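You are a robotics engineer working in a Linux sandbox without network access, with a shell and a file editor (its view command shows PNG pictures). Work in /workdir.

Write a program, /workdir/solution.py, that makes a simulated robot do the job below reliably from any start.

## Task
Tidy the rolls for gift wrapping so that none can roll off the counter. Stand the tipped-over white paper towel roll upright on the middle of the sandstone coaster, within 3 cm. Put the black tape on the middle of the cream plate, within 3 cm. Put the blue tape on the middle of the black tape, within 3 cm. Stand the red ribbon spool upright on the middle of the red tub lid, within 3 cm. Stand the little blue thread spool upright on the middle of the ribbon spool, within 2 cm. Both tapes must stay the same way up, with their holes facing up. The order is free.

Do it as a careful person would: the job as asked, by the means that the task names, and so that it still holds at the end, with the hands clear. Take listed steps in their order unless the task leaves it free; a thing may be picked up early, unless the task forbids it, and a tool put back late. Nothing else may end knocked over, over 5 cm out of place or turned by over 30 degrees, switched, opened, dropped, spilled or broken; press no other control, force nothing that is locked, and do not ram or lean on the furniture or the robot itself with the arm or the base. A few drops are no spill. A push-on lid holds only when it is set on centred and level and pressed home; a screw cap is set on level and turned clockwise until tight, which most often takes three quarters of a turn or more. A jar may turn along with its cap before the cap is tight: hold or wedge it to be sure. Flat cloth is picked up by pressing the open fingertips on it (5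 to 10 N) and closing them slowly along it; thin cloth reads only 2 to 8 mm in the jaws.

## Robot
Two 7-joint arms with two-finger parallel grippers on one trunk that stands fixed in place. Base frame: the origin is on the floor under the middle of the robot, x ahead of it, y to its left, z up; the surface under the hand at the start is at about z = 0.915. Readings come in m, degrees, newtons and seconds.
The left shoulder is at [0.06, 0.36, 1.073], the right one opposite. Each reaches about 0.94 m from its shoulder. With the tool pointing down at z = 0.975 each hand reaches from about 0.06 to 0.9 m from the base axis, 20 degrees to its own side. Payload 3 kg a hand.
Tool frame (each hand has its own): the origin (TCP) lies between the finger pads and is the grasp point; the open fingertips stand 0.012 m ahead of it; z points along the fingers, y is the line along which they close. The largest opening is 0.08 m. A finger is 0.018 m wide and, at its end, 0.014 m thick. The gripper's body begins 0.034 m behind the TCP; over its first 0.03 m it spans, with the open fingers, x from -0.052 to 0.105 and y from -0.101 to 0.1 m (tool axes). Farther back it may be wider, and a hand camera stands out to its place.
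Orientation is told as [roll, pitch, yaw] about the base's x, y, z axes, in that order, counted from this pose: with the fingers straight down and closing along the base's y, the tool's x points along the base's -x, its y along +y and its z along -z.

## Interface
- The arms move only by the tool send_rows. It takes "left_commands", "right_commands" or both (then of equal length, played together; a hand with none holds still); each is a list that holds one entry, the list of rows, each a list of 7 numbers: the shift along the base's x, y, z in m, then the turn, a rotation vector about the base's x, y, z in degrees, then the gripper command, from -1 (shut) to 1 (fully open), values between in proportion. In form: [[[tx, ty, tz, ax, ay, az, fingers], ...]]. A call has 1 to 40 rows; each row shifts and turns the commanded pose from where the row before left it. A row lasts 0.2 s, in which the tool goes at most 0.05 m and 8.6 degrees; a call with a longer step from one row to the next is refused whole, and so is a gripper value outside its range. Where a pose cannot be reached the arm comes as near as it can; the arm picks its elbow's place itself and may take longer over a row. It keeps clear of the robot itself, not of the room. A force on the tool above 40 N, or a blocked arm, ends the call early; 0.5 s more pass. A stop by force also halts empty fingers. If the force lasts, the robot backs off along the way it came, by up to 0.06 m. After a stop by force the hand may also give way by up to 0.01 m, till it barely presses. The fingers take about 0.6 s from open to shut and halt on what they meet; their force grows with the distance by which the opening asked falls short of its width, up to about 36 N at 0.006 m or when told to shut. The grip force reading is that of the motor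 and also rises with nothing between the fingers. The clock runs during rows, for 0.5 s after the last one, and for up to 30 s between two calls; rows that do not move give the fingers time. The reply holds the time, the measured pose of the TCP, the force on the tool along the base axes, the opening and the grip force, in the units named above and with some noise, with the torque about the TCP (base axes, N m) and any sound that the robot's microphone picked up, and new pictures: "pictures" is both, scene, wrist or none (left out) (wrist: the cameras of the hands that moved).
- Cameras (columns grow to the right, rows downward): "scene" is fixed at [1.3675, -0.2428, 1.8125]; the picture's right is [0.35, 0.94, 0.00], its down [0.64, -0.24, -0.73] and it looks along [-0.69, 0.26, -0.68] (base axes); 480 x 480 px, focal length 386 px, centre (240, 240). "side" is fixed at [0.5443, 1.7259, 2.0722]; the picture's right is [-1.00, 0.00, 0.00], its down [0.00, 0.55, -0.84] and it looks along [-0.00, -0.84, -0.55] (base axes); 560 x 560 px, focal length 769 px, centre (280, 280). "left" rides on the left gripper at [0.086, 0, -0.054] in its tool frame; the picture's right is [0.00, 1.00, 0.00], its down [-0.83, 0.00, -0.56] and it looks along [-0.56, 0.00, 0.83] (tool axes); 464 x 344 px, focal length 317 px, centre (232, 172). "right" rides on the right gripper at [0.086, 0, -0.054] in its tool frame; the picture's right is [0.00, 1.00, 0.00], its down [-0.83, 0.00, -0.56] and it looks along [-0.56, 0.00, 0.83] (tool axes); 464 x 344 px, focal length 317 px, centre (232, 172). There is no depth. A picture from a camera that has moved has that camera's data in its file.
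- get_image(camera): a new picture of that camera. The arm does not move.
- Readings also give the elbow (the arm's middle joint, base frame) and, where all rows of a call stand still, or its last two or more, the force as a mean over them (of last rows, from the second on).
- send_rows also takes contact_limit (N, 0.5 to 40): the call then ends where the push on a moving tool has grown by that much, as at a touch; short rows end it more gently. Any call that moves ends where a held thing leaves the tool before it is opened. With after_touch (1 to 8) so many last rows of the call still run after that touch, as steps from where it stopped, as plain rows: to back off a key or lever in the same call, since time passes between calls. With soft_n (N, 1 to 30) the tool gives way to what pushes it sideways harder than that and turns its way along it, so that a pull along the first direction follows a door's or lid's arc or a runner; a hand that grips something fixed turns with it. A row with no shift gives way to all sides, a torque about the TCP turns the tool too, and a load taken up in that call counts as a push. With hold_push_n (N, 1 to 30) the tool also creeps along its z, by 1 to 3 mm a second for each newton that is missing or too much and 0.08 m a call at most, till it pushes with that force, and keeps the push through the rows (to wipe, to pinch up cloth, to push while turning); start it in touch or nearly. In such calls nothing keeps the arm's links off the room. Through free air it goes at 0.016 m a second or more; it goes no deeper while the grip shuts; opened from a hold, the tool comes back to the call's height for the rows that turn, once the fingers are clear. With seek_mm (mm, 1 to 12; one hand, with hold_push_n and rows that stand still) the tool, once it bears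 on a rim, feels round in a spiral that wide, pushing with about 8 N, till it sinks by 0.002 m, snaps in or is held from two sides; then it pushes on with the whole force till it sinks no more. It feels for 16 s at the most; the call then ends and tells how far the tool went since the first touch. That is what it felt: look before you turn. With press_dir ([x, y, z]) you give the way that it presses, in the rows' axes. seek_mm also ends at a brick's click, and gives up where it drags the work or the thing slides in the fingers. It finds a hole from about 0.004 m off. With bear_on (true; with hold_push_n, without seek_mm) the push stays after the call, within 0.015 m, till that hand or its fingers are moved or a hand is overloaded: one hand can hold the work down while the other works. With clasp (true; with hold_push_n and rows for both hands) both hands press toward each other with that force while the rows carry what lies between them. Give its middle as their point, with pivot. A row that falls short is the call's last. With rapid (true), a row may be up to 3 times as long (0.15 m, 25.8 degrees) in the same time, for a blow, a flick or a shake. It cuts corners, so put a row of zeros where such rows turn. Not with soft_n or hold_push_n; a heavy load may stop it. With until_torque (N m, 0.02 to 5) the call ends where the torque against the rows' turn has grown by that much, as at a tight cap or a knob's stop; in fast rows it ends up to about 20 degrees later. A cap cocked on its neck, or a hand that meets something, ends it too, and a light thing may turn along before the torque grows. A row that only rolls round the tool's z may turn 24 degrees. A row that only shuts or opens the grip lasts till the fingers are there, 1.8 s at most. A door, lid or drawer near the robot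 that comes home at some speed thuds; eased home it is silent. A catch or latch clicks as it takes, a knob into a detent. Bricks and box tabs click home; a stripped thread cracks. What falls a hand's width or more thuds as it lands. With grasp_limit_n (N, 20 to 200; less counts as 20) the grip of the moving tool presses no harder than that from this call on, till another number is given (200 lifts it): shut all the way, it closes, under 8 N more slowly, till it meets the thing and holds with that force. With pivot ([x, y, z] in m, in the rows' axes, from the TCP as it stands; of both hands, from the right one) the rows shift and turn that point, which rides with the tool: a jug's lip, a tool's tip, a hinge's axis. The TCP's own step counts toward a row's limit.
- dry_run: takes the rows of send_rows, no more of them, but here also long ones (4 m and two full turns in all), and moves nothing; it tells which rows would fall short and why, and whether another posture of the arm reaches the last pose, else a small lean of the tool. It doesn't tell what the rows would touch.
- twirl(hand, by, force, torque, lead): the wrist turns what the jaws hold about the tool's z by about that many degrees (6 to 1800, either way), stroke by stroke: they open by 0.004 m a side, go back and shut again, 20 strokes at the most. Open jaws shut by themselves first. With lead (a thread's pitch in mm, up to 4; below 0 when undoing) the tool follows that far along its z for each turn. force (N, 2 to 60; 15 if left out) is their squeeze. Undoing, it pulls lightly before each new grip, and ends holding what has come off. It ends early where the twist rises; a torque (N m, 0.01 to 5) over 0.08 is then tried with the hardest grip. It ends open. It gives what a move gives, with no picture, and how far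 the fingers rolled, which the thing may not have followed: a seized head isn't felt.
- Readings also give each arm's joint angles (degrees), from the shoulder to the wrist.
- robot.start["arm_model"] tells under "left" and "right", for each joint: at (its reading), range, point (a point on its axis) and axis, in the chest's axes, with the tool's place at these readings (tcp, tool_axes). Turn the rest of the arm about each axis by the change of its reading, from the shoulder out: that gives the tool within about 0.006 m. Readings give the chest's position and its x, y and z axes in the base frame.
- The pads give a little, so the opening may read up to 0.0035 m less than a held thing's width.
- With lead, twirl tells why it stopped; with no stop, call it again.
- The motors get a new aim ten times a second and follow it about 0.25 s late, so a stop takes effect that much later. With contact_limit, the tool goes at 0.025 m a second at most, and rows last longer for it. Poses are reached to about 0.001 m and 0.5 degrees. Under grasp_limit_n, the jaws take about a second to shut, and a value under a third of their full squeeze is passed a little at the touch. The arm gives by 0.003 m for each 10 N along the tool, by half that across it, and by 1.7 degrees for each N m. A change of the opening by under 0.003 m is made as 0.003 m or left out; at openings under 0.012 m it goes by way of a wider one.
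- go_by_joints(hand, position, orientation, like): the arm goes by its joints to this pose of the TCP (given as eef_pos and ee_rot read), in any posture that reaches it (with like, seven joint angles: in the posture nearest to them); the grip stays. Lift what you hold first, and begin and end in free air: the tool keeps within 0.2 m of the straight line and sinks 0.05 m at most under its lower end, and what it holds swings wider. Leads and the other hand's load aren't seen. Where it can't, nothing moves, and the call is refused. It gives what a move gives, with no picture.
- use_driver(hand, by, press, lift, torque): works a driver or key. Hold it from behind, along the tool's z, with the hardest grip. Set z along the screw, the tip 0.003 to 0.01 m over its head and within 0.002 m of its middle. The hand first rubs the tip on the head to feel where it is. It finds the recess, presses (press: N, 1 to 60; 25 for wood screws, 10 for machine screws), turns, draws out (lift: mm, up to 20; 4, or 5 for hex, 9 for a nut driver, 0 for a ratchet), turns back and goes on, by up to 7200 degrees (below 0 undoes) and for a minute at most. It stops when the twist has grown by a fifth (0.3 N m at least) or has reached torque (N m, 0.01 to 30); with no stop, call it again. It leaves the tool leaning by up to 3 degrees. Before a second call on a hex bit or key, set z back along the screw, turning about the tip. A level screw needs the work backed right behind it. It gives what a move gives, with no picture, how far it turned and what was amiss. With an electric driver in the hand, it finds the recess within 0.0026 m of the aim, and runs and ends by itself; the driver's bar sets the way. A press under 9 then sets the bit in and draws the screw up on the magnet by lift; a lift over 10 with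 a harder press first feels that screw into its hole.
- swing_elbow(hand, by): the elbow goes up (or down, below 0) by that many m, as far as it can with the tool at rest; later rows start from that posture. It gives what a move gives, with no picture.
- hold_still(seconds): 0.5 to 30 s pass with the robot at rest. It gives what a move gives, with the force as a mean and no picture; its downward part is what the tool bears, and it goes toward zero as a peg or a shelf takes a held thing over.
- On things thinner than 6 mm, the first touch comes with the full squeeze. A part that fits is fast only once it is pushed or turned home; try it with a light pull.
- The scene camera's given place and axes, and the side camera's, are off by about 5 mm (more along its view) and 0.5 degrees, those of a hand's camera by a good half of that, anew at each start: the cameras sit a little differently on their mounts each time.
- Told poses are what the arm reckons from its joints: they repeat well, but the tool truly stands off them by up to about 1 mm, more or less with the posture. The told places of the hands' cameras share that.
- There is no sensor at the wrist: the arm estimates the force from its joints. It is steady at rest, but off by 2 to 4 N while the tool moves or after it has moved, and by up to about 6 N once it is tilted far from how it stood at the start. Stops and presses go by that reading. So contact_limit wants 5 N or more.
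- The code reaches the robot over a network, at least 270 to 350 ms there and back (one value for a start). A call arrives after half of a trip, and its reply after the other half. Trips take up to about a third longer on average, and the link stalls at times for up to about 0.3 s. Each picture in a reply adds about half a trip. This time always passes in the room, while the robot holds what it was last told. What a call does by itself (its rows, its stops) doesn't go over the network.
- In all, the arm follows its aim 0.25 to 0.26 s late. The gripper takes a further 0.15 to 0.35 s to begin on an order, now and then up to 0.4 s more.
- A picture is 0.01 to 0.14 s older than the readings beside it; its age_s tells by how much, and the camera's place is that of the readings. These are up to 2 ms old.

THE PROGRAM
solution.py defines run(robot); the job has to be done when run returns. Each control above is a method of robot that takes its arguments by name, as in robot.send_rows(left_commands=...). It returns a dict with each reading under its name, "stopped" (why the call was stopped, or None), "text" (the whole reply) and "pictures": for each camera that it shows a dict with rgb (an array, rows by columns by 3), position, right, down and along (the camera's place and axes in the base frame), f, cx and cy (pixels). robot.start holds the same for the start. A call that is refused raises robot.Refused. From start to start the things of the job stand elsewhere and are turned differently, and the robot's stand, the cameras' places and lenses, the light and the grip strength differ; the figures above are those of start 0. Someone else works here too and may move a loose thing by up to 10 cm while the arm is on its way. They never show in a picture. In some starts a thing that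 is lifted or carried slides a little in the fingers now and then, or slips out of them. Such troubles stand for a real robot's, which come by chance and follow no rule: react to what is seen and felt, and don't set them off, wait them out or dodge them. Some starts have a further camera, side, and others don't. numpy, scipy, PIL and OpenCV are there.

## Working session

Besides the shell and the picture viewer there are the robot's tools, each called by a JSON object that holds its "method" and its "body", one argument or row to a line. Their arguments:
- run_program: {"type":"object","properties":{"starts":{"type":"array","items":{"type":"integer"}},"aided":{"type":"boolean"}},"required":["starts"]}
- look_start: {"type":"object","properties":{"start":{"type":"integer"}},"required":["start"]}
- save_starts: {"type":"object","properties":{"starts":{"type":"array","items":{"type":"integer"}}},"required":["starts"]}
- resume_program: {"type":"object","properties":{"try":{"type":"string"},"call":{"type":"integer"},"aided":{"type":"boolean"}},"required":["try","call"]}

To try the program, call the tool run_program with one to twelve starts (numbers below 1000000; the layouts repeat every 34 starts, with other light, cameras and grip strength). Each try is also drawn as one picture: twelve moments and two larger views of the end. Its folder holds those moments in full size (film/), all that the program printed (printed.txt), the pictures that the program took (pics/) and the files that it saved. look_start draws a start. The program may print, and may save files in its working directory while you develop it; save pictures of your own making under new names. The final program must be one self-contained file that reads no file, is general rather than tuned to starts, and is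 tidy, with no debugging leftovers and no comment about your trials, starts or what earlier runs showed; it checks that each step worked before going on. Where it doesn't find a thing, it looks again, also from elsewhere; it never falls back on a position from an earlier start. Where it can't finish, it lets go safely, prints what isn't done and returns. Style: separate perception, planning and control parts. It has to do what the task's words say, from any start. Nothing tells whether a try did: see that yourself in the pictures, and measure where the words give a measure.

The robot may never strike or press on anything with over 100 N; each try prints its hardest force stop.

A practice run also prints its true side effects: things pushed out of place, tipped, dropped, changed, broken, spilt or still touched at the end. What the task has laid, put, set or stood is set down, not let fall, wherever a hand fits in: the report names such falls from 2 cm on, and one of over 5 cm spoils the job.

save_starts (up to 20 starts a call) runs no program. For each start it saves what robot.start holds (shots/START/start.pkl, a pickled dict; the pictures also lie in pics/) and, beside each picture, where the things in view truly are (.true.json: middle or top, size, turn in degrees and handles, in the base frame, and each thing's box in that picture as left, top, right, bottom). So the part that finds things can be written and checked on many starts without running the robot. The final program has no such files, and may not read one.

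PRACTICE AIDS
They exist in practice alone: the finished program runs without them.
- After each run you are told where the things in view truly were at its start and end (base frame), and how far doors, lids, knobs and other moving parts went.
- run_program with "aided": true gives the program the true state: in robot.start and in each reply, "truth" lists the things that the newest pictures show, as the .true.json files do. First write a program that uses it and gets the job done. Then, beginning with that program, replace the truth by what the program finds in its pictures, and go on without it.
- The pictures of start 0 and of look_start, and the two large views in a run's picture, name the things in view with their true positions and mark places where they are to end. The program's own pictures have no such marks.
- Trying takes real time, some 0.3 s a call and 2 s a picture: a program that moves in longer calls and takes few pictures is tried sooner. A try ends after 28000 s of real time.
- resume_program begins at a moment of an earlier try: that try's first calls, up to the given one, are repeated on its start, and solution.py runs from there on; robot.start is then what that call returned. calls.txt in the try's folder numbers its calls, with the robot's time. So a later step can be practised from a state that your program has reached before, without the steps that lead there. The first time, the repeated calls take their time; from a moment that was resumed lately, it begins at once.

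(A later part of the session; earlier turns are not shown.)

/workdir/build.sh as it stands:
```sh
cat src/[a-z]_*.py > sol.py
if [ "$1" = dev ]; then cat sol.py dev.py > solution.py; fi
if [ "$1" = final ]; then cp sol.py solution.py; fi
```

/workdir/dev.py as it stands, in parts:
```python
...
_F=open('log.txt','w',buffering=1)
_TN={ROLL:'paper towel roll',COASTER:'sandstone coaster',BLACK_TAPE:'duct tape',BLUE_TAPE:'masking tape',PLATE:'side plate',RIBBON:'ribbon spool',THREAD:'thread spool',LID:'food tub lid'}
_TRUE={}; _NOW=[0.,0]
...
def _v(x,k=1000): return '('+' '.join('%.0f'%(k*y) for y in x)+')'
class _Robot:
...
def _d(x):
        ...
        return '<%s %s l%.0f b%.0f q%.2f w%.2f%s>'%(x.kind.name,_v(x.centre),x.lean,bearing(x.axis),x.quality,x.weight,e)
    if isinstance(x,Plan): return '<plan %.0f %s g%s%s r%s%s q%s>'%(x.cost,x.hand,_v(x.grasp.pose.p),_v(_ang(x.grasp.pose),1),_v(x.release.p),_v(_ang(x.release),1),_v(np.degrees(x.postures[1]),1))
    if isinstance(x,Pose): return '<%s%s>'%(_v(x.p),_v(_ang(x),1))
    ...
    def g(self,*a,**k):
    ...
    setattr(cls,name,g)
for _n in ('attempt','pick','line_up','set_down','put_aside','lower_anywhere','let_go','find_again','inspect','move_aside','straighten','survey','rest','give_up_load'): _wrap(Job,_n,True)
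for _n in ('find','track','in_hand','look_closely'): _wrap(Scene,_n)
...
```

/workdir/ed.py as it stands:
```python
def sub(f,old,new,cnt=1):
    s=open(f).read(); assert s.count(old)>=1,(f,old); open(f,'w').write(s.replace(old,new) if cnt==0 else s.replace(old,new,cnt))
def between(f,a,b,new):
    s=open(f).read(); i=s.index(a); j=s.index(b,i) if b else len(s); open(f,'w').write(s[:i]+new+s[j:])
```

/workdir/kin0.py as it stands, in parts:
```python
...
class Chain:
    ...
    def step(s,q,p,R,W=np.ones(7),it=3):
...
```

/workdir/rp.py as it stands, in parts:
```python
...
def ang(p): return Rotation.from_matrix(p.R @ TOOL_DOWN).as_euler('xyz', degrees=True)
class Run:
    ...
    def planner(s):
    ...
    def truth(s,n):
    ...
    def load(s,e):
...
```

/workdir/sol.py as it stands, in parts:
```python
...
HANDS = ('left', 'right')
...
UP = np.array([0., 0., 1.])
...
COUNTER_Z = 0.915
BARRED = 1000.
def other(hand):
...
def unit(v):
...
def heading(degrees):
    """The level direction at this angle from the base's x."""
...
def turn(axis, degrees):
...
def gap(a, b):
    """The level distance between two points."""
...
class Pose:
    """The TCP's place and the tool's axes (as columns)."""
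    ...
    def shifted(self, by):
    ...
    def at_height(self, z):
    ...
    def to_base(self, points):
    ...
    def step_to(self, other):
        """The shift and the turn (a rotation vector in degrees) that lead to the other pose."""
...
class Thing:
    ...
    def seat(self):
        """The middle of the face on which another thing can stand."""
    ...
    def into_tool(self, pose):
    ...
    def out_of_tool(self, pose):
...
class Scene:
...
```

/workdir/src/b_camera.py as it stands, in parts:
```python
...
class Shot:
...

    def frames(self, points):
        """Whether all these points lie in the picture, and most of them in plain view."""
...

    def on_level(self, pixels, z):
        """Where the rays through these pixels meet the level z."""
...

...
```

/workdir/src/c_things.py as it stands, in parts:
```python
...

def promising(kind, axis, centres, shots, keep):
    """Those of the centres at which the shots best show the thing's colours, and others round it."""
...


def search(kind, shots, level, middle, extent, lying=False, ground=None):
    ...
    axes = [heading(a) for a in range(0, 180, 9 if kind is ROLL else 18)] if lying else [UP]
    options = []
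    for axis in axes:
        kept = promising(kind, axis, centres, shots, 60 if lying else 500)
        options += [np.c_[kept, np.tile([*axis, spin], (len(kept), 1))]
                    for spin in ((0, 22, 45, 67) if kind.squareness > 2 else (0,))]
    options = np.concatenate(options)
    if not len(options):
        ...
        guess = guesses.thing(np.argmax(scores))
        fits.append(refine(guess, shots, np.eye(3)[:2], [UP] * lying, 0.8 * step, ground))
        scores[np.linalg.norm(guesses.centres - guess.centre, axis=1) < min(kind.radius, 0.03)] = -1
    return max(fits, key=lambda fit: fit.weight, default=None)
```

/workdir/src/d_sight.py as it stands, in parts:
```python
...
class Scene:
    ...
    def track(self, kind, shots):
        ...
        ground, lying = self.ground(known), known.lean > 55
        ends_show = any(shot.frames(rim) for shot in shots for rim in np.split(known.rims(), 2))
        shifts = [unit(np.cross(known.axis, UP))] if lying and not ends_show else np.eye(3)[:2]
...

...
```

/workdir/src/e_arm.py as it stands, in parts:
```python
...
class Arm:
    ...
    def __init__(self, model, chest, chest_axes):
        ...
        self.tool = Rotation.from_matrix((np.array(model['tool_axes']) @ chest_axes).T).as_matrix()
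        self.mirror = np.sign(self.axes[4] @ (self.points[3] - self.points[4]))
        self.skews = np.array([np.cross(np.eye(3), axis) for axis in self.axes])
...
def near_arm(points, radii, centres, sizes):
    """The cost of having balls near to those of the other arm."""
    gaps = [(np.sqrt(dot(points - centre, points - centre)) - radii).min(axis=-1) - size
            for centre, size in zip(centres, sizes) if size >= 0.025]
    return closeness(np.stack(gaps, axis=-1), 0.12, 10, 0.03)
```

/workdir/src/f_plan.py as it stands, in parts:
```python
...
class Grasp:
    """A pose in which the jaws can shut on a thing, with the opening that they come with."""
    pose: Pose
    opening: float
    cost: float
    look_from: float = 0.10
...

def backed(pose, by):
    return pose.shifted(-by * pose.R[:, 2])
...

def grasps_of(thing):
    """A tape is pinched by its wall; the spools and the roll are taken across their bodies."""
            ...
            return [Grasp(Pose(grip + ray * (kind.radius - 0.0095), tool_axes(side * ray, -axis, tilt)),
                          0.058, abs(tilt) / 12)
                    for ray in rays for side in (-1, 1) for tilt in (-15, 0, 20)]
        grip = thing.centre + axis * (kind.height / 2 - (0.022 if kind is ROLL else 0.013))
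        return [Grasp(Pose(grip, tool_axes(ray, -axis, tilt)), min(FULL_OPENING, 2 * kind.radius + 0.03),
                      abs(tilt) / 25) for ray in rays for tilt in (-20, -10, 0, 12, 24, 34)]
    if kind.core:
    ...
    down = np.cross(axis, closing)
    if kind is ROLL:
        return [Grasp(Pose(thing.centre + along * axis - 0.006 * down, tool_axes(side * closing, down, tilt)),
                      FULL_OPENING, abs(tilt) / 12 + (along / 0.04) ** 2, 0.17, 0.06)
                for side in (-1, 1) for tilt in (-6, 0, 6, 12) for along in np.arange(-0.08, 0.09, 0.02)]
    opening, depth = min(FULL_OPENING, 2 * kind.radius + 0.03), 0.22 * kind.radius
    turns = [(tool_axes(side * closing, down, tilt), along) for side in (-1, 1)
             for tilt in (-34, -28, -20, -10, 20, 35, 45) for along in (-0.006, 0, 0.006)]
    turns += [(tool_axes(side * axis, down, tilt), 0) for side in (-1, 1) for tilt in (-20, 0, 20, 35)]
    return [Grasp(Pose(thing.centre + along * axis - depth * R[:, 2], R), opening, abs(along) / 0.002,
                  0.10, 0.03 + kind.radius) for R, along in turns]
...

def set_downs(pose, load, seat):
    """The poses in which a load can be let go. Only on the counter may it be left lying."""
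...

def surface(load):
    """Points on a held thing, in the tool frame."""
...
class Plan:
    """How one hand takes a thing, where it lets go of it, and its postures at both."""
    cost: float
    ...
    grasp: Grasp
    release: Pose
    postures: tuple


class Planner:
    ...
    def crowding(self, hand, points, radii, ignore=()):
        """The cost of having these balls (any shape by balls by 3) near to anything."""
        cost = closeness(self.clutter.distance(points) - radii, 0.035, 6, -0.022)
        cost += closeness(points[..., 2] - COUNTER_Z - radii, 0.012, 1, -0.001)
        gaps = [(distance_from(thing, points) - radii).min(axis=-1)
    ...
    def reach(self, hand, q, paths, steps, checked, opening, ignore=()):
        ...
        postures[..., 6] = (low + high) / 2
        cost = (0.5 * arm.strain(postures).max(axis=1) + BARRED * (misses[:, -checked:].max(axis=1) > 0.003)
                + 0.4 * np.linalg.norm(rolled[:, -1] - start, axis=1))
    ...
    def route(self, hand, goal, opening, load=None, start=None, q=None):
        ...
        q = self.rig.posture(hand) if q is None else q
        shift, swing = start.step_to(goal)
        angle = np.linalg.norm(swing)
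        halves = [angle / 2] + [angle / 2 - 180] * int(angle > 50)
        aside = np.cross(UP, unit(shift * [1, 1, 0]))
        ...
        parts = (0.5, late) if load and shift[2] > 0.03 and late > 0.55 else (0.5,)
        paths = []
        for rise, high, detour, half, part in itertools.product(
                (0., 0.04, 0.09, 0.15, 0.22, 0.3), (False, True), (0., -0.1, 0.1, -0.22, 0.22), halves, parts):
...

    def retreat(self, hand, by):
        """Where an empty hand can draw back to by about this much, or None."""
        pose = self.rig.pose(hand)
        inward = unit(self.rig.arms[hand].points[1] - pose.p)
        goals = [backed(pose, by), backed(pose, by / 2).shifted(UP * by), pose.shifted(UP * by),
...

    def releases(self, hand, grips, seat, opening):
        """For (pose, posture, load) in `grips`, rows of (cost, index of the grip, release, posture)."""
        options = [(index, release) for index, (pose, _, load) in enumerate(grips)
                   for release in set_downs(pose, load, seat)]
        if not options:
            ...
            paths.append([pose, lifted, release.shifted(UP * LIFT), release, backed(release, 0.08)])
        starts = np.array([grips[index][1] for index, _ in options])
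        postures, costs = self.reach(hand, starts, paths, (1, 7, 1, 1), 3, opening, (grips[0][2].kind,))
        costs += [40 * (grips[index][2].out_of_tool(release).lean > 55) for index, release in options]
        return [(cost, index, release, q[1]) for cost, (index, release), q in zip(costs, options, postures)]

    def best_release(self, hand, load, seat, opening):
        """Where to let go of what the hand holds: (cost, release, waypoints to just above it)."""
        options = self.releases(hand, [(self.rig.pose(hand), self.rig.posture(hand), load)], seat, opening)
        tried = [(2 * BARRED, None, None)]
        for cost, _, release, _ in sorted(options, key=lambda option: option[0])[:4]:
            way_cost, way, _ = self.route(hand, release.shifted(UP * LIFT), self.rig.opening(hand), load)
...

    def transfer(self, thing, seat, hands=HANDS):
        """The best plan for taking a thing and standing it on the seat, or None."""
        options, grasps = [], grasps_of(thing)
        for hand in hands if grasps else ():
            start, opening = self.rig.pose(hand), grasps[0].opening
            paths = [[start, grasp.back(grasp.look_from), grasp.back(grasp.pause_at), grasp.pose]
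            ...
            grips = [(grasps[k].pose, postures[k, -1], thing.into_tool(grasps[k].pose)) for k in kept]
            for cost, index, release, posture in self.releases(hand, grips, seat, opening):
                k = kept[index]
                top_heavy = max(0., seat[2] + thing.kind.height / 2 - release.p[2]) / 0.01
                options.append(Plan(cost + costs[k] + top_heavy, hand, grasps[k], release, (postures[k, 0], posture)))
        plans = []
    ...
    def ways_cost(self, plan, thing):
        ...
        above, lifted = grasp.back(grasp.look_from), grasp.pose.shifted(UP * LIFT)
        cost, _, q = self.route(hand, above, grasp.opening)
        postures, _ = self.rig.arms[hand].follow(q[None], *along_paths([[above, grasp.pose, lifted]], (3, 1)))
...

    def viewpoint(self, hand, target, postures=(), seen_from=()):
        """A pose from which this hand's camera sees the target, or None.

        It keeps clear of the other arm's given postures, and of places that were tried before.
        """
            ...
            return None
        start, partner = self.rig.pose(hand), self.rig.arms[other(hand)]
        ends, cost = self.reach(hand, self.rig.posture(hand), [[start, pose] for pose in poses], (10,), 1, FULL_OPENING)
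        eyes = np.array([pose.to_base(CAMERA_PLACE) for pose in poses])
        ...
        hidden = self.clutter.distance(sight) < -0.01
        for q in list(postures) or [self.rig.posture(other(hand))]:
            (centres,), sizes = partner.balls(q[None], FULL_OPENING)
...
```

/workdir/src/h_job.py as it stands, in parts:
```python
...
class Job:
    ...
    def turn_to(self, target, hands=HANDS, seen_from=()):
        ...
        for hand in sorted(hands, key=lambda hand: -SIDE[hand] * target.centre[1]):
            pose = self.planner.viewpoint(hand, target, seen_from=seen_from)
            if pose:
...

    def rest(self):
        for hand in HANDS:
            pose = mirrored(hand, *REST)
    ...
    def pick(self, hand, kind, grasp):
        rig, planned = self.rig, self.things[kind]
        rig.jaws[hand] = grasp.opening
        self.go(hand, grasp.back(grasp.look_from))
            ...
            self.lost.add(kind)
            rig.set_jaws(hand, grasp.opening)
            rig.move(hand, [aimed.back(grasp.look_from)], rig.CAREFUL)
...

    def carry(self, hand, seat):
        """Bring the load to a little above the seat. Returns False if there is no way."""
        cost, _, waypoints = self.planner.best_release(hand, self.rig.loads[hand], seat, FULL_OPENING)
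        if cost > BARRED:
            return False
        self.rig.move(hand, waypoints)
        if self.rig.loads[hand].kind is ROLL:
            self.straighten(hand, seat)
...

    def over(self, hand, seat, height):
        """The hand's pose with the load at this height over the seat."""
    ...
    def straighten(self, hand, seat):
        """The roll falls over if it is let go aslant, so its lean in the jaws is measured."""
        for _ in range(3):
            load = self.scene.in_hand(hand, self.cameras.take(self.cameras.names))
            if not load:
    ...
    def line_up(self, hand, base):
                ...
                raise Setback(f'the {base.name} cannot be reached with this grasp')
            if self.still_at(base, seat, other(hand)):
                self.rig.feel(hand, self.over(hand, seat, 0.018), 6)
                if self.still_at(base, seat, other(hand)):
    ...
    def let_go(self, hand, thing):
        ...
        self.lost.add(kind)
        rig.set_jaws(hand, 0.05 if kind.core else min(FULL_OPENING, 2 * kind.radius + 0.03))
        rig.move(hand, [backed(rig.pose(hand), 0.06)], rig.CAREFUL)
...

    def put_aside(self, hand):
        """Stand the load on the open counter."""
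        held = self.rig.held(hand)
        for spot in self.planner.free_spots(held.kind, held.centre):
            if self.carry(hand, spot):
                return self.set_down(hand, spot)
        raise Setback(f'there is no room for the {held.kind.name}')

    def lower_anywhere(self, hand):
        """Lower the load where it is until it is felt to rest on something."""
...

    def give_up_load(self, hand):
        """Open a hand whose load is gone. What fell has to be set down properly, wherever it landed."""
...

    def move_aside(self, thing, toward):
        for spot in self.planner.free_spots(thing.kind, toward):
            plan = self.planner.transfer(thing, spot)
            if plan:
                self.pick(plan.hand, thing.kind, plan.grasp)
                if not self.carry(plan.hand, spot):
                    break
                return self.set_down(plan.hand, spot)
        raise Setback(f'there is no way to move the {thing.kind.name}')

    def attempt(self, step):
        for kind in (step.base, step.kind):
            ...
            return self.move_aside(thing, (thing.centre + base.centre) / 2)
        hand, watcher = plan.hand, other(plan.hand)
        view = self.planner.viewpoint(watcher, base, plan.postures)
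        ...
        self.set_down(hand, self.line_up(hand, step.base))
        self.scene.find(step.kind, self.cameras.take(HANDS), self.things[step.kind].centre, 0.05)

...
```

```bash
cd /workdir && python3 - <<'E'
from ed import *
# perception
f='src/b_camera.py'
between(f,"    def frames(","    def on_level(","")
f='src/d_sight.py'
between(f,"        ends_show = ","        near = ",'''        shifts = [unit(np.cross(known.axis, UP))] if lying and kind is ROLL else np.eye(3)[:2]
''')
f='src/c_things.py'
sub(f,'''        fits.append(refine(guess, shots, np.eye(3)[:2], [UP] * lying, 0.8 * step, ground))
''','''        shifts = [4 * guess.axis, np.cross(guess.axis, UP)] if lying and kind is ROLL else np.eye(3)[:2]
        fits.append(refine(guess, shots, shifts, [UP] * lying, 0.8 * step, ground))
''')
# planning
f='src/e_arm.py'
between(f,"    gaps = [(np.sqrt(dot(points - centre",None,'''    gaps = [(np.sqrt(dot(points - centre, points - centre)) - radii).min(axis=-1) - size
            for centre, size in zip(centres, sizes)]
    return closeness(np.stack(gaps, axis=-1), 0.14, 20, 0.04)
''')
f='src/f_plan.py'
sub(f,'''        cost = closeness(self.clutter.distance(points) - radii, 0.035, 6, -0.022)
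''','''        room = self.clutter.distance(points) - radii
        cost = closeness(room, 0.035, 6, -0.022) + 3000 * np.clip(0.006 - room.min(axis=-1), 0, 0.03)
''')
sub(f,"cost = (0.5 * arm.strain(postures).max(axis=1) + BARRED * (misses[:, -checked:].max(axis=1) > 0.003)",
"cost = (np.minimum(0.5 * arm.strain(postures).max(axis=1), 25)\n                + BARRED * (misses[:, -checked:].max(axis=1) > 0.003)")
between(f,"        paths = []\n        for index, release in options:","        starts = ",'''        paths = [[grips[index][0], release.shifted(UP * LIFT), release, backed(release, 0.08)]
                 for index, release in options]
''')
sub(f,"self.reach(hand, starts, paths, (1, 7, 1, 1), 3, opening, (grips[0][2].kind,))","self.reach(hand, starts, paths, (8, 1, 2), 4, opening, (grips[0][2].kind,))")
sub(f,"postures, costs = self.reach(hand, starts","_, costs = self.reach(hand, starts")
sub(f,"        return [(cost, index, release, q[1]) for cost, (index, release), q in zip(costs, options, postures)]","        return [(cost, *option) for cost, option in zip(costs, options)]")
sub(f,"rows of (cost, index of the grip, release, posture)","rows of (cost, index of the grip, release)")
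sub(f,"for cost, _, release, _ in sorted(","for cost, _, release in sorted(")
sub(f,"for cost, index, release, posture in self.releases","for cost, index, release in self.releases")
sub(f,"hand, grasps[k], release, (postures[k, 0], posture)))","hand, grasps[k], release))")
sub(f,'''    """How one hand takes a thing, where it lets go of it, and its postures at both."""''','''    """How one hand takes a thing and where it lets go of it."""''')
sub(f,"    release: Pose\n    postures: tuple\n","    release: Pose\n")
sub(f,"def grasps_of(thing):","def grasps_of(thing, shoulder):")
between(f,"    if kind is ROLL:\n        return [Grasp","    opening, depth",'''    if kind is ROLL:
        grips = {along: thing.centre + along * axis - 0.006 * down for along in np.arange(-0.1, 0.11, 0.02)}
        return [Grasp(Pose(grip, tool_axes(side * closing, down, tilt)), FULL_OPENING,
                      abs(tilt) / 12 + (along / 0.04) ** 2 + 20 * (abs(along) > 0.09),
                      np.interp(gap(grip, shoulder), (0.78, 0.84), (0.17, 0.08)), 0.06)
                for side in (-1, 1) for tilt in (-12, -6, 0, 6, 12) for along, grip in grips.items()]
''')
sub(f,'''        options, grasps = [], grasps_of(thing)
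        for hand in hands if grasps else ():
''','''        options = []
        for hand in HANDS:
            grasps = grasps_of(thing, self.rig.arms[hand].shoulder)
            if not grasps:
                return None
''')
sub(f,"def transfer(self, thing, seat, hands=HANDS):","def transfer(self, thing, seat):")
sub(f,"self.rig.arms[hand].points[1] - pose.p","self.rig.arms[hand].shoulder - pose.p")
sub('src/e_arm.py',"        self.mirror = ","        self.shoulder = self.points[1]\n        self.mirror = ")
sub(f,"def viewpoint(self, hand, target, postures=(), seen_from=()):","def viewpoint(self, hand, target, seen_from=()):")
sub(f,"It keeps clear of the other arm's given postures, and of places that were tried before.","It leaves the other hand room to draw back, and keeps away from places tried before.")
sub(f,"        start, partner = self.rig.pose(hand), self.rig.arms[other(hand)]\n","        start = self.rig.pose(hand)\n")
between(f,"        for q in list(postures)","        for centre, size in zip(centres",'''        centres, sizes = self.rig.balls(other(hand))
        cost += near_arm(*self.rig.arms[hand].balls(ends[:, 0], FULL_OPENING),
                         centres - 0.1 * self.rig.pose(other(hand)).R[:, 2], sizes)
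''')
# job
f='src/h_job.py'
sub(f,"viewpoint(hand, target, seen_from=seen_from)","viewpoint(hand, target, seen_from)")
sub(f,"    def rest(self):\n        for hand in HANDS:","    def rest(self, hands=HANDS):\n        for hand in hands:")
sub(f,'''        cost, _, waypoints = self.planner.best_release(hand, self.rig.loads[hand], seat, FULL_OPENING)
        if cost > BARRED:
            return False
        self.rig.move(hand, waypoints)
''','''        self.rest([other(hand)])
        cost, _, waypoints = self.planner.best_release(hand, self.rig.loads[hand], seat, FULL_OPENING)
        if cost > BARRED:
            return False
        self.rig.move(hand, waypoints)
        self.turn_to(Thing(self.rig.loads[hand].kind, seat) if self.rig.loads[hand].kind is not ROLL else Thing(COASTER, seat), [other(hand)])
''')
between(f,"        hand, watcher = plan.hand","        self.scene.find(step.kind",'''        self.pick(plan.hand, step.kind, plan.grasp)
        self.set_down(plan.hand, self.line_up(plan.hand, step.base))
''')
between(f,"        held = self.rig.held(hand)\n        drop = ","    def give_up_load",'''        held = self.rig.held(hand)
        self.rig.feel(hand, self.over(hand, np.r_[held.centre[:2], COUNTER_Z], -0.02), 6)
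        self.dropped.add(held.kind)
        self.let_go(hand, self.rig.held(hand))

''')
sub('dev.py',"r%s%s q%s>'","r%s%s>'"); sub('dev.py',",_v(np.degrees(x.postures[1]),1))",")")
E
sh build.sh dev; cat > t_roll.py <<'E'
from rp import *
for st in (17,22,24,25,26,27,29,31,32):
    r=Run('008',st); es=[e for e in r.states if e[2]=='track' and e[3]['args'][0][1]==ROLL.name][:2]; out=[]
    for e in es:
        (k,shots),_=r.load(e); T=r.truth(e[0])['paper towel roll']; c=np.array(T['centre']); c[2]=.95; ax=heading(166); o=[]
        for d in (0,-0.03,0.03,-0.06,0.06,-0.1,0.1):
            r.job.things[ROLL]=Thing(ROLL,c+d*ax,ax); f=r.job.scene.track(ROLL,shots)
            o.append('%4.0f'%(1000*(f.centre-c)@ax) if f else 'None')
        out.append(' '.join(o)+' '+str([round(judged(Thing(ROLL,c,ax),[s]).weight,2) for s in shots]))
    print(st,' | '.join(out))
r=Run('008',23); e=[e for e in r.states if e[2]=='find' and e[0]==185][0]; a,_=r.load(e); f=r.job.scene.find(*a); print(f.centre); P=r.planner()
e=[e for e in r.states if e[2]=='transfer' and e[0]>185][0]; (t,seat),_=r.load(e); r.job.things[ROLL]=f
p=P.transfer(f,seat); print(p and (p.cost,p.grasp.pose.p,ang(p.grasp.pose),p.release.p))
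for s in P.free_spots(ROLL,(f.centre+seat)/2): p=P.transfer(f,s); print(s,p and (p.cost,p.grasp.pose.p,ang(p.grasp.pose),p.release.p,ang(p.release)))
E
python3 t_roll.py
```

```text
17   -0    3    3    3    3    3    3 [0.44, 0.12, 0.13] |   -0    2    1    3    2    2    3 [0.38, 0.05, 0.11]
22   -0   -2   -2   -2   -1   -2   -1 [0.57, 0.24, 0.39] |    0  -30   -1   -1   -1   -0   -2 [0.55, 0.2, 0.23]
24    0    0    0   -0    0   -0    1 [0.56, 0.06, 0.2] |    0  -30   30  -60   60   46   47 [0.46, -0.03, -0.02]
25    0   -3    1   -4   -4   -4   -4 [0.56, 0.13, 0.14] |    0    1   30    2   60    1    1 [0.48, 0.13, 0.13]
26   -0   -0   -1    1   -0   -1   -1 [0.58, 0.36, 0.11] |   -0  -30   30   -2   60   -2   -3 [0.55, 0.14, 0.08]
27    0   -1   -1   -0   -0   -1   -1 [0.6, 0.2, 0.06] |    0  -30   30    8    7    4    4 [0.57, 0.09, 0.03]
29   -0   -0   -0   -0   -0   -0   -1 [0.48, 0.17, -0.03] |    0    1   30    1    1    0    1 [0.53, 0.12, -0.03]
31   -0   -3   -3   -3   -1   -3   -0 [0.57, 0.27, 0.11] |    0  -30   30  -60  -41 -100  -37 [0.53, -0.03, -0.03]
32    0   -2   -2   -2   -2   -2   -2 [0.59, 0.6, 0.1] |    0  -30   30   -1   -2   -0   -1 [0.51, 0.54, -0.0]
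[ 1.001 -0.236  0.95 ]
None
[ 0.59  -0.19   0.915] None
[ 0.53  -0.3    0.915] None
[ 0.52  -0.09   0.915] None
```

```bash
cd /workdir && python3 - <<'E'
from rp import *
r=Run('008',23); e=[e for e in r.states if e[2]=='find' and e[0]==185][0]; (k,shots,mid,ext),_=r.load(e); print(mid,ext)
c=np.array([.97,-.229,.95]); ax=heading(166.5)
for d in (-.04,-.03,-.02,-.01,0,.01,.02): print(d,[round(judged(Thing(ROLL,c+d*ax,ax),[s]).weight,2) for s in shots])
f=search(ROLL,shots,.915,mid,0.3,True); print(f.centre,f.weight)
P=r.planner(); e=[e for e in r.states if e[2]=='transfer' and e[0]>185][0]; (t,seat),_=r.load(e)
t=Thing(ROLL,c,ax); r.job.things[ROLL]=t
p=P.transfer(t,seat); print(p and (p.cost,p.grasp.pose.p,ang(p.grasp.pose),p.release.p))
for s in P.free_spots(ROLL,(t.centre+seat)/2): p=P.transfer(t,s); print(s,p and (p.cost,p.grasp.pose.p,ang(p.grasp.pose),p.release.p,ang(p.release)))
hand='right'; arm=P.rig.arms[hand]; G=grasps_of(t,arm.shoulder);  start=P.rig.pose(hand)
paths=[[start,g.back(g.look_from),g.back(g.pause_at),g.pose] for g in G]
q,cs=P.reach(hand,P.rig.posture(hand),paths,(10,1,1),3,G[0].opening,(t.kind,))
for k in range(len(G)):
  if G[k].pose.p[0]<0.9:
    cc,rr=arm.balls(q[k],0.08); d=P.clutter.distance(cc)-rr
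    print(k,round(cs[k]),G[k].pose.p,ang(G[k].pose).round(),'q4',np.degrees(q[k,:,3]).round(),'clut',d.min(1),d.argmin(1))
E
```

```text
[ 0.922 -0.41   0.954] 0.16
-0.04 [0.41, 0.53]
-0.03 [0.43, 0.56]
-0.02 [0.45, 0.56]
-0.01 [0.48, 0.55]
0 [0.72, 0.81]
0.01 [0.49, 0.61]
0.02 [0.48, 0.57]
[ 0.971 -0.229  0.95 ] 1.5388265976478666
None
[ 0.59  -0.19   0.915] None
[ 0.53  -0.3    0.915] None
[ 0.52  -0.09   0.915] None
9 2001 [ 0.892 -0.21   0.956] [  0. -12. 167.] q4 [56. 56. 56.] clut [0.029 0.03  0.065] [14  1  0]
10 2026 [ 0.873 -0.206  0.956] [  0. -12. 167.] q4 [-1. -1. -1.] clut [-0.059 -0.026  0.004] [12 15 15]
20 2003 [ 0.892 -0.21   0.956] [  0.  -6. 167.] q4 [32. 32. 32.] clut [0.054 0.065 0.059] [14 14 14]
21 2001 [ 0.873 -0.206  0.956] [  0.  -6. 167.] q4 [43. 43. 43.] clut [0.049 0.055 0.036] [14 14 14]
31 2026 [ 0.892 -0.21   0.956] [  0.   0. 167.] q4 [3. 3. 3.] clut [0.044 0.039 0.035] [30 30 30]
32 2026 [ 0.873 -0.206  0.956] [  0.   0. 167.] q4 [28. 42. 50.] clut [0.043 0.022 0.014] [14 14 30]
42 2026 [ 0.892 -0.21   0.956] [  0.   6. 167.] q4 [50. 54. 27.] clut [ 0.046  0.015 -0.005] [14 30  4]
43 2026 [ 0.873 -0.206  0.956] [  0.   6. 167.] q4 [10. 33. 29.] clut [ 0.018  0.005 -0.003] [30 30  4]
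53 2026 [ 0.892 -0.21   0.956] [  0.  12. 167.] q4 [37. 30. 26.] clut [ 0.001 -0.006 -0.014] [14  4  4]
54 31 [ 0.873 -0.206  0.956] [  0.  12. 167.] q4 [52. 52. 50.] clut [ 0.007 -0.    -0.002] [30 30  4]
64 2026 [ 0.892 -0.21   0.956] [  0. -12. -13.] q4 [36. 29. 26.] clut [ 0.001 -0.006 -0.014] [15 12 12]
65 32 [ 0.873 -0.206  0.956] [  0. -12. -13.] q4 [52. 52. 50.] clut [ 0.005 -0.002 -0.002] [30 30 12]
75 2026 [ 0.892 -0.21   0.956] [ -0.  -6. -13.] q4 [48. 54.  5.] clut [0.027 0.047 0.011] [15 15 12]
76 2026 [ 0.873 -0.206  0.956] [ -0.  -6. -13.] q4 [ 8. 38. 21.] clut [ 0.018  0.003 -0.002] [30 30 12]
86 2026 [ 0.892 -0.21   0.956] [  0.   0. -13.] q4 [-1. -1. -1.] clut [0.014 0.014 0.027] [14 14 14]
87 2026 [ 0.873 -0.206  0.956] [  0.   0. -13.] q4 [28. 37. 34.] clut [0.039 0.022 0.012] [15 15 30]
97 2002 [ 0.892 -0.21   0.956] [  0.   6. -13.] q4 [32. 32. 32.] clut [0.05  0.056 0.061] [15 15 15]
98 2001 [ 0.873 -0.206  0.956] [  0.   6. -13.] q4 [41. 41. 41.] clut [0.033 0.048 0.019] [15 15 15]
108 2001 [ 0.892 -0.21   0.956] [ -0.  12. -13.] q4 [51. 51. 57.] clut [-0.016 -0.031 -0.031] [3 2 0]
109 2001 [ 0.873 -0.206  0.956] [ -0.  12. -13.] q4 [41. 41. 41.] clut [0.042 0.036 0.055] [15 15 12]
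```

```bash
cd /workdir && python3 - <<'E'
from ed import *
f='src/c_things.py'
sub(f,'''        shifts = [4 * guess.axis, np.cross(guess.axis, UP)] if lying and kind is ROLL else np.eye(3)[:2]
        fits.append(refine(guess, shots, shifts, [UP] * lying, 0.8 * step, ground))
''','''        fit = refine(guess, shots, np.eye(3)[:2], [UP] * lying, 0.8 * step, ground)
        if lying and kind is ROLL:
            fit = refine(between_ends(fit, shots), shots, np.eye(3)[:2], [UP], 0.004, ground)
        fits.append(fit)
''')
sub(f,"def promising(",'''def between_ends(thing, shots):
    """A long thing fits nearly as well anywhere along its axis, so its ends are sought by themselves."""
    slides = np.linspace(-0.5, 0.5, 57)[:, None] * thing.kind.height
    guesses = Guesses(thing.kind, thing.centre + slides * thing.axis, thing.axis + 0 * slides, 0 * slides[:, 0])
    return guesses.thing(np.argmax(guesses.evidence(shots, 0.005, 16)))


def promising(''')
E
sh build.sh dev; python3 t_roll.py | tail -14 | cut -c1-200; python3 - <<'E'
from rp import *
from t_route import brk
r=Run('008',23); P=r.planner(); e=[e for e in r.states if e[2]=='transfer' and e[0]>185][0]; (t,seat),_=r.load(e)
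t=Thing(ROLL,np.array([.97,-.229,.95]),heading(166.5)); r.job.things[ROLL]=t
hand='right'; arm=P.rig.arms[hand]; G=grasps_of(t,arm.shoulder); print(arm.shoulder)
for k in (54,65):
    g=G[k]; c,w,q=P.route(hand,g.back(g.look_from),0.08); print(k,g.look_from,round(c),np.degrees(q).round())
    if k==65: brk(P,hand,w,None)
E
```

```text
17   -0    3    3    3    3    3    3 [0.44, 0.12, 0.13] |   -0    2    1    1    1    1    2 [0.38, 0.05, 0.11]
22   -0   -2   -2   -2   -2   -2   -2 [0.57, 0.24, 0.39] |    0  -30   30    1   60   -1   -1 [0.55, 0.2, 0.23]
24    0    0   -0    0   -0   -0   -0 [0.56, 0.06, 0.2] |    0  -30   30   62   60   65   63 [0.46, -0.03, -0.02]
25    0   -4   -4   -4   -4   -4   -4 [0.56, 0.13, 0.14] |    0  -30   30    1   60   -0    1 [0.48, 0.13, 0.13]
26   -0   -1   -1   -1   -1   -1   -1 [0.58, 0.36, 0.11] |   -0  -30   30   -3   60   -1   -0 [0.55, 0.14, 0.08]
27    0   -1   -1   -1   -1   -1   -1 [0.6, 0.2, 0.06] |    0  -30   30    2    2    3    3 [0.57, 0.09, 0.03]
29   -0    0    0    0    0    0    0 [0.48, 0.17, -0.03] |    0    1   30    1    1    1    1 [0.53, 0.12, -0.03]
31   -0   -3   -3   -3   -3   -3   -3 [0.57, 0.27, 0.11] |    0  -30   30  -60  -38 -100  -41 [0.53, -0.03, -0.03]
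32    0   -2   -2   -2   -2   -2   -2 [0.59, 0.6, 0.1] |    0  -30   30   -1   -2   -2   -2 [0.51, 0.54, -0.0]
[ 0.971 -0.229  0.95 ]
None
[ 0.59  -0.19   0.915] None
[ 0.53  -0.3    0.915] None
[ 0.52  -0.09   0.915] None
[ 0.06  -0.36   1.073]
54 0.09906753938965025 6 [  13.   48.   -0.   51.   -5.   70. -153.]
65 0.09906753938965025 6 [13. 48. -1. 51. -5. 70. 27.]
  way [(399, -520, 1360), (568, -279, 1226), (852, -200, 1092), (852, -200, 1052)]
  strain    0    0    0    0    0    0    0    0    0    0    0    0    0    0    0    0    0    0    0    0    0    0    0    0
  miss      0    0    0    0    0    0    0    0    0    0    0    0    0    0    0    0    0    0    0    0    1    0    0    0
  q4       94   94   94   97  100  102  104  105  106  107  107  106  103   99   95   90   85   78   70   59   42   45   49   51
  q1        2    2    2    3    4    5    6    7    8    9   10   11   11   11   11   11   12   12   12   13   13   13   13   13
  clut    116  116  116  129  146  166  188  212  229  212  195  163  131  102   77   55   43   37   38   45   22   15   11    7
  oarm    539  539  539  536  533  530  527  524  520  516  512  507  504  502  501  502  504  508  515  525  545  543  542  541
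```

```bash
cd /workdir && python3 - <<'E'
from rp import *
from t_route import brk
r=Run('008',23); P=r.planner(); e=[e for e in r.states if e[2]=='transfer' and e[0]>185][0]; (t,seat),_=r.load(e)
t=Thing(ROLL,np.array([.97,-.229,.95]),heading(166.5)); r.job.things[ROLL]=t
hand='right'; arm=P.rig.arms[hand]; G=grasps_of(t,arm.shoulder)
for s in (seat,np.array([.59,-.19,.915]),np.array([.53,-.3,.915])):
  for k in (65,):
    g=G[k]; c,w,q=P.route(hand,g.back(g.look_from),0.08); L=t.into_tool(g.pose)
    rel=sorted(P.releases(hand,[(g.pose,q,L)],s,0.08),key=lambda o:o[0])
    print(s,[(round(o[0]),round(L.out_of_tool(o[2]).lean),round(P.ways_cost(Plan(0,hand,g,o[2]),t))) for o in rel[:6]])
lifted=g.pose.shifted(UP*LIFT); c,w,_=P.route(hand,rel[0][2].shifted(UP*LIFT),0.07,L,lifted,q); brk(P,hand,w,L,0.07,q,lifted)
E
```

```text
[ 0.7   -0.31   0.922] [(1, 0, 2820), (1, 0, 2012), (1, 0, 1979), (1, 0, 1964), (1, 0, 3138), (1, 0, 1767)]
[ 0.59  -0.19   0.915] [(1, 0, 1903), (1, 0, 2828), (1, 0, 2827), (1, 0, 1834), (1, 0, 2784), (1, 0, 1841)]
[ 0.53  -0.3    0.915] [(1, 0, 2834), (1, 0, 2830), (1, 0, 2848), (1, 0, 2811), (1, 0, 2875), (1, 0, 1916)]
  way [(872, -205, 1045), (675, -158, 1045), (534, -304, 1204), (534, -304, 1204)]
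  strain    0    1    4    0    0    0    0    0    0    0    0    0    0    0    0    0    0    0    0    0    0    0    0    0
  miss      0    0    0    0    0    0    0    0    0    0    0    0    0    0    0    0    0    0    0    0    0    0    0    0
  q4       41   37   30   40   46   50   54   58   62   66   70   74   75   76   77   78   79   81   82   84   86   86   86   86
  q1       12   12   12   12   11   10    9    8    7    6    5    4    2   -1   -3   -6   -8  -11  -13  -15  -17  -17  -17  -17
  clut     -0    0    0    9   20   31   28   19   10    6   -3   -6   13   33   53   73   93   96   97  100  106  106  106  106
  oarm    562  563  566  558  551  547  544  542  541  541  541  540  547  554  561  567  573  579  584  588  592  592  592  592
  Lclut   -57  -54  -54  -34  -24   -4   18   35   37   34   39   45   64   84   99   88   79   83   92  110  133  133  133  133
  Lz       63   77   90   70   50   30   12   -6  -23  -39  -53  -67  -60  -53  -44  -33  -20   -5   11   30   50   50   50   50
```

```bash
cd /workdir && python3 - <<'E'
from ed import *
f='src/f_plan.py'
between(f,"def set_downs(","def surface",'''def set_downs(pose, load, seat, as_it_is=False):
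    """The poses in which a load can be let go: upright, or else lying if it lies in the jaws."""
    axes = [None] if as_it_is or load.out_of_tool(pose).lean < 55 else [UP, -UP]
    options = [rested_on(pose, load, seat, axis) for axis in axes]
    return [Pose(seat + spin @ (option.p - seat), spin @ option.R)
            for option in options if option.R[2, 2] < 0.25 for spin in YAWS]


def ways_between(start, goal, laden):
    """Paths that rise, pass a waypoint between start and goal, and come down again."""
    shift, swing = start.step_to(goal)
    angle, aside = np.linalg.norm(swing), np.cross(UP, unit(shift * [1, 1, 0]))
    turned = [angle / 2] + ([angle / 2 - 180] + [0.] * laden) * int(angle > 50)
    late = 1 - 0.2 / (gap(start.p, goal.p) + 1e-6)
    parts = (0.5, late) if laden and shift[2] > 0.03 and late > 0.55 else (0.5,)
    low, high = sorted((start.p[2], goal.p[2]))
    paths = []
    for floor, rise, detour, by, part in itertools.product(
            (low, high), (0., 0.04, 0.09, 0.15, 0.22, 0.3), (0., -0.1, 0.1, -0.22, 0.22), turned, parts):
        level = floor + rise
        first, last = (pose.at_height(max(level, pose.p[2])) for pose in (start, goal))
        middle = start.p + part * shift + detour * aside
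        middle[2] = level if laden else (first.p[2] + last.p[2]) / 2
        firsts = [first] + [start.shifted(UP * 0.03)] * int(laden and level > start.p[2] + 0.08)
        paths += [[start, first, Pose(middle, turn(unit(swing), by) @ start.R), last, goal] for first in firsts]
    return paths


''')
between(f,"        shift, swing = start.step_to(goal)\n        angle = np.linalg.norm(swing)\n        halves","    def retreat(",'''        paths, ignore = ways_between(start, goal, bool(load)), (load.kind,) if load else ()
        places, turns = along_paths([[start] + path for path in paths], (1, 3, 9, 9, 3))
        postures, misses = self.rig.arms[hand].follow(np.tile(q, (len(paths), 1)), places, turns)
        costs = self.posture_cost(hand, postures, opening, ignore) + BARRED * (misses > 0.006)
        lengths = np.linalg.norm(np.diff(places, axis=1), axis=2)
        total = 2 * lengths.sum(axis=1) + 0.3 * np.linalg.norm(np.diff(postures, axis=1), axis=2).sum(axis=1)
        if load:
            points = places[:, :, None] + surface(load) @ turns.swapaxes(2, 3)
            costs += self.crowding(hand, points, 0.003, ignore)
            costs += np.minimum(self.crowding(hand, points - SAG * UP, 0, ignore), 30)
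            danger = self.danger_below(points, goal.to_base(load.centre))
            fall = points[..., 2].min(axis=2) - COUNTER_Z + 0.15 * (danger.max(axis=2) + danger.mean(axis=2))
            total += 40 * np.sum(fall[:, 1:] * (lengths + 0.005), axis=1)
        # Where the hand is now cannot be helped: at first, only what gets worse counts.
        costs = np.maximum(costs - costs[:, :1] * np.interp(np.arange(costs.shape[1]), (7, 9), (1, 0)), 0)
        total += costs.max(axis=1) + costs.mean(axis=1)
        best = np.argmin(total)
        return total[best], paths[best][1:], postures[best, -1]

''')
sub(f,"def releases(self, hand, grips, seat, opening):","def releases(self, hand, grips, seat, opening, as_it_is):")
sub(f,"set_downs(pose, load, seat)]","set_downs(pose, load, seat, as_it_is)]")
sub(f,"        costs += [40 * (grips[index][2].out_of_tool(release).lean > 55) for index, release in options]\n","")
sub(f,"def best_release(self, hand, load, seat, opening):","def best_release(self, hand, seat, as_it_is=False):")
sub(f,"        options = self.releases(hand, [(self.rig.pose(hand), self.rig.posture(hand), load)], seat, opening)",
"        load = self.rig.loads[hand]\n        options = self.releases(hand, [(self.rig.pose(hand), self.rig.posture(hand), load)], seat,\n                                clear_opening(load.kind), as_it_is)")
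sub(f,"key=lambda option: option[0])[:4]:","key=lambda option: option[0])[:5]:")
sub(f,"def transfer(self, thing, seat):","def transfer(self, thing, seat, as_it_is=False):")
sub(f,"self.releases(hand, grips, seat, opening):","self.releases(hand, grips, seat, opening, as_it_is):")
# one rule for the opening
sub(f,"def backed(",'''def clear_opening(kind):
    """How wide the jaws open to come to a thing or to leave it."""
    return 0.054 if kind.core else min(FULL_OPENING, 2 * kind.radius + 0.03)


def backed(''')
sub(f,'''    """A pose in which the jaws can shut on a thing, with the opening that they come with."""
    pose: Pose
    opening: float
''','''    """A pose in which the jaws can shut on a thing, and from how far back they look at it first."""
    pose: Pose
''')
sub(f,"                          0.058, abs(tilt) / 12)","                          abs(tilt) / 12)")
sub(f,'''tool_axes(ray, -axis, tilt)), min(FULL_OPENING, 2 * kind.radius + 0.03),
                      abs(tilt) / 25) for''','''tool_axes(ray, -axis, tilt)), abs(tilt) / 25)
                for''')
sub(f,"tool_axes(side * closing, down, tilt)), FULL_OPENING,","tool_axes(side * closing, down, tilt)),")
sub(f,"    opening, depth = min(FULL_OPENING, 2 * kind.radius + 0.03), 0.22 * kind.radius\n","")
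sub(f,"along * axis - depth * R[:, 2], R), opening, abs(along)","along * axis - 0.22 * kind.radius * R[:, 2], R), abs(along)")
sub(f,"self.rig.pose(hand), grasps[0].opening","self.rig.pose(hand), clear_opening(thing.kind)")
sub(f,"self.route(hand, above, grasp.opening)","self.route(hand, above, clear_opening(thing.kind))")
f='src/h_job.py'
sub(f,"rig.jaws[hand] = grasp.opening","rig.jaws[hand] = clear_opening(kind)")
sub(f,"rig.set_jaws(hand, grasp.opening)","rig.set_jaws(hand, clear_opening(kind))")
sub(f,"rig.set_jaws(hand, 0.05 if kind.core else min(FULL_OPENING, 2 * kind.radius + 0.03))","rig.set_jaws(hand, clear_opening(kind))")
between(f,"    def carry(","    def over(",'''    def carry(self, hand, seat, as_it_is=False):
        """Bring the load to a little above the seat, where the free hand's camera comes to watch.

        Returns False if there is no way.
        """
        self.rest([other(hand)])
        cost, _, waypoints = self.planner.best_release(hand, seat, as_it_is)
        if cost > BARRED:
            return False
        self.rig.move(hand, waypoints)
        self.turn_to(Thing(COASTER, seat), [other(hand)])
        if self.rig.loads[hand].kind is ROLL and not as_it_is:
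            self.straighten(hand, seat)
        return True

''')
between(f,"    def put_aside(","    def lower_anywhere",'''    def spare_places(self, thing, near):
        """Pairs of a spot on the open counter and whether a lying thing is to stay lying there."""
        spots = self.planner.free_spots(thing.kind, near)
        return [(spot, as_it_is) for as_it_is in (False, True)[:1 + (thing.lean > 55)] for spot in spots]

    def put_aside(self, hand, places=None):
        held = self.rig.held(hand)
        for spot, as_it_is in places or self.spare_places(held, held.centre):
            if self.carry(hand, spot, as_it_is):
                return self.set_down(hand, spot)
        raise Setback(f'there is no room for the {held.kind.name}')

''')
between(f,"    def move_aside(","    def attempt(",'''    def move_aside(self, thing, toward):
        for place in self.spare_places(thing, toward):
            plan = self.planner.transfer(thing, *place)
            if plan:
                self.pick(plan.hand, thing.kind, plan.grasp)
                return self.put_aside(plan.hand, [place])
        raise Setback(f'there is no way to move the {thing.kind.name}')

''')
E
sh build.sh dev; cat > t_all.py <<'E'
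from rp import *
import time
run=sys.argv[1]
for st in map(int,sys.argv[2:]):
    r=Run(run,st); P=r.planner(); out=[]; seen=set(); t0=time.time()
    for e in r.states:
        if e[2]=='transfer' and e[3]['args'][0][1] not in seen:
            seen.add(e[3]['args'][0][1]); a,_=r.load(e); t=time.time(); p=P.transfer(*a)
            out.append('%s %s'%(a[0].kind.name[:5],'%.0f'%p.cost if p else 'NONE'))
            if a[0].kind is ROLL and p: out.append('g%s r%s %.1fs'%(ang(p.grasp.pose).round(),(p.release.p*1000).round(),time.time()-t))
    print(st,*out,flush=True)
E
(python3 t_all.py 008 17 22 23 24 25 26 &  python3 t_all.py 008 27 28 29 30 31 32; wait); python3 - <<'E'
from rp import *
r=Run('008',23); P=r.planner(); e=[e for e in r.states if e[2]=='transfer' and e[0]>185][0]; (t,seat),_=r.load(e)
t=Thing(ROLL,np.array([.97,-.229,.95]),heading(166.5)); r.job.things[ROLL]=t
for s,a in [(seat,False)]+r.job.spare_places(t,(t.centre+seat)/2): p=P.transfer(t,s,a); print(s,a,p and (p.cost,p.grasp.pose.p,ang(p.grasp.pose),p.release.p,ang(p.release)))
E
```

```text
17 black 13 blue  12 ribbo 11 threa 12 paper 19 g[  0.   6. 166.] r[ 548. -341. 1122.] 5.1s
27 black 14 blue  12 ribbo 12 threa 14 paper 14 g[  0.   6. 166.] r[ 632. -104. 1102.] 5.4s
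22 black 14 blue  13 ribbo 11 threa 13 paper 14 g[  0.  -6. -14.] r[ 679. -229. 1082.] 7.3s
28 black 14 blue  11 ribbo 12 threa 12 paper 10 g[ -0.  -6. -14.] r[ 600. -166. 1062.] 5.8s
23 black 13 blue  11 ribbo 11 threa 12 paper 26 g[  0.   6. 166.] r[ 695. -313. 1142.] 5.3s
29 black 14 blue  11 ribbo 11 threa 13 paper 16 g[  0.  -6. -14.] r[ 470. -414. 1082.] 5.4s
24 black 15 blue  14 ribbo 10 threa 11 paper 11 g[  0.   0. -14.] r[ 567. -137. 1082.] 5.9s
30 black 13 blue  11 ribbo 12 threa 12 paper 15 g[ -0.  -6. -14.] r[ 493. -375. 1082.] 5.2s
25 black 13 blue  12 ribbo 11 threa 14 paper 12 g[  0.   0. -14.] r[ 458. -358. 1082.] 5.6s
31 black 14 blue  12 ribbo 11 threa 15 paper 12 g[  0.  -6. -14.] r[ 619. -194. 1082.] 5.8s
26 black 15 blue  11 ribbo 11 threa 13 paper 12 g[  0.  -6. -14.] r[ 557. -103. 1082.] 5.5s
32 black 14 blue  12 ribbo 10 threa 14 paper 12 g[ -0.  -6. -14.] r[ 594. -253. 1062.] 5.9s
[ 0.7   -0.31   0.922] False (np.float64(74.65874736080747), array([ 0.873, -0.206,  0.956]), array([  0. , -12. , -13.5]), array([ 0.7  , -0.316,  1.162]), array([  0. ,  78. , -88.5]))
[ 0.59  -0.19   0.915] False (np.float64(73.90804045575682), array([ 0.873, -0.206,  0.956]), array([  0. ,  12. , 166.5]), array([ 0.59 , -0.196,  1.155]), array([ -0. , -78. ,  91.5]))
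[ 0.53  -0.3    0.915] False (np.float64(75.12925840241454), array([ 0.873, -0.206,  0.956]), array([  0. ,  12. , 166.5]), array([ 0.532, -0.306,  1.155]), array([ -0. , -78. , 106.5]))
[ 0.52  -0.09   0.915] False (np.float64(74.05343504535466), array([ 0.873, -0.206,  0.956]), array([  0. ,  12. , 166.5]), array([ 0.522, -0.096,  1.155]), array([ -0. , -78. , 106.5]))
[ 0.59  -0.19   0.915] True (np.float64(85.75265875055932), array([ 0.873, -0.206,  0.956]), array([  0. ,  12. , 166.5]), array([ 0.517, -0.121,  0.956]), array([  0. ,  12. , 136.5]))
[ 0.53  -0.3    0.915] True (np.float64(88.79227608381927), array([ 0.873, -0.206,  0.956]), array([  0. ,  12. , 166.5]), array([ 0.527, -0.2  ,  0.956]), array([ 0. , 12. , 91.5]))
[ 0.52  -0.09   0.915] True (np.float64(84.5136012972248), array([ 0.873, -0.206,  0.956]), array([  0. ,  12. , 166.5]), array([ 0.423, -0.067,  0.956]), array([  0. ,  12. , 166.5]))
```

```bash
cd /workdir && python3 - <<'E'
from ed import *
f='src/h_job.py'
sub(f,'''        """Bring the load to a little above the seat, where the free hand's camera comes to watch.

        Returns False if there is no way.
        """
''','''        """Bring the load to a little above the seat. Returns False if there is no way."""
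''')
sub(f,'''        self.turn_to(Thing(COASTER, seat), [other(hand)])
        if self.rig.loads[hand].kind is ROLL and not as_it_is:
            self.straighten(hand, seat)
''','')
sub(f,'''        for _ in range(3):
            load = self.scene.in_hand(''','''        held = self.rig.held(hand)
        for _ in range(3 if held.kind is ROLL and held.lean < 55 else 0):
            load = self.scene.in_hand(''')
sub(f,'''            if self.still_at(base, seat, other(hand)):
                self.rig.feel(''','''            self.turn_to(self.things[base], [other(hand)])
            self.straighten(hand, seat)
            if self.still_at(base, seat, other(hand)):
                self.rig.feel(''')
sub(f,'''                return self.set_down(hand, spot)
''','''                self.straighten(hand, spot)
                return self.set_down(hand, spot)
''')
sub(f,"        for hand in hands:\n            pose = mirrored","        for hand in sorted(hands, key=lambda hand: -self.rig.pose(hand).p[2]):\n            pose = mirrored")
sub('dev.py',"'move_aside','straighten',","'move_aside',")
E
sh build.sh dev; python3 -c "import sol"
```

```text
(no output)
```

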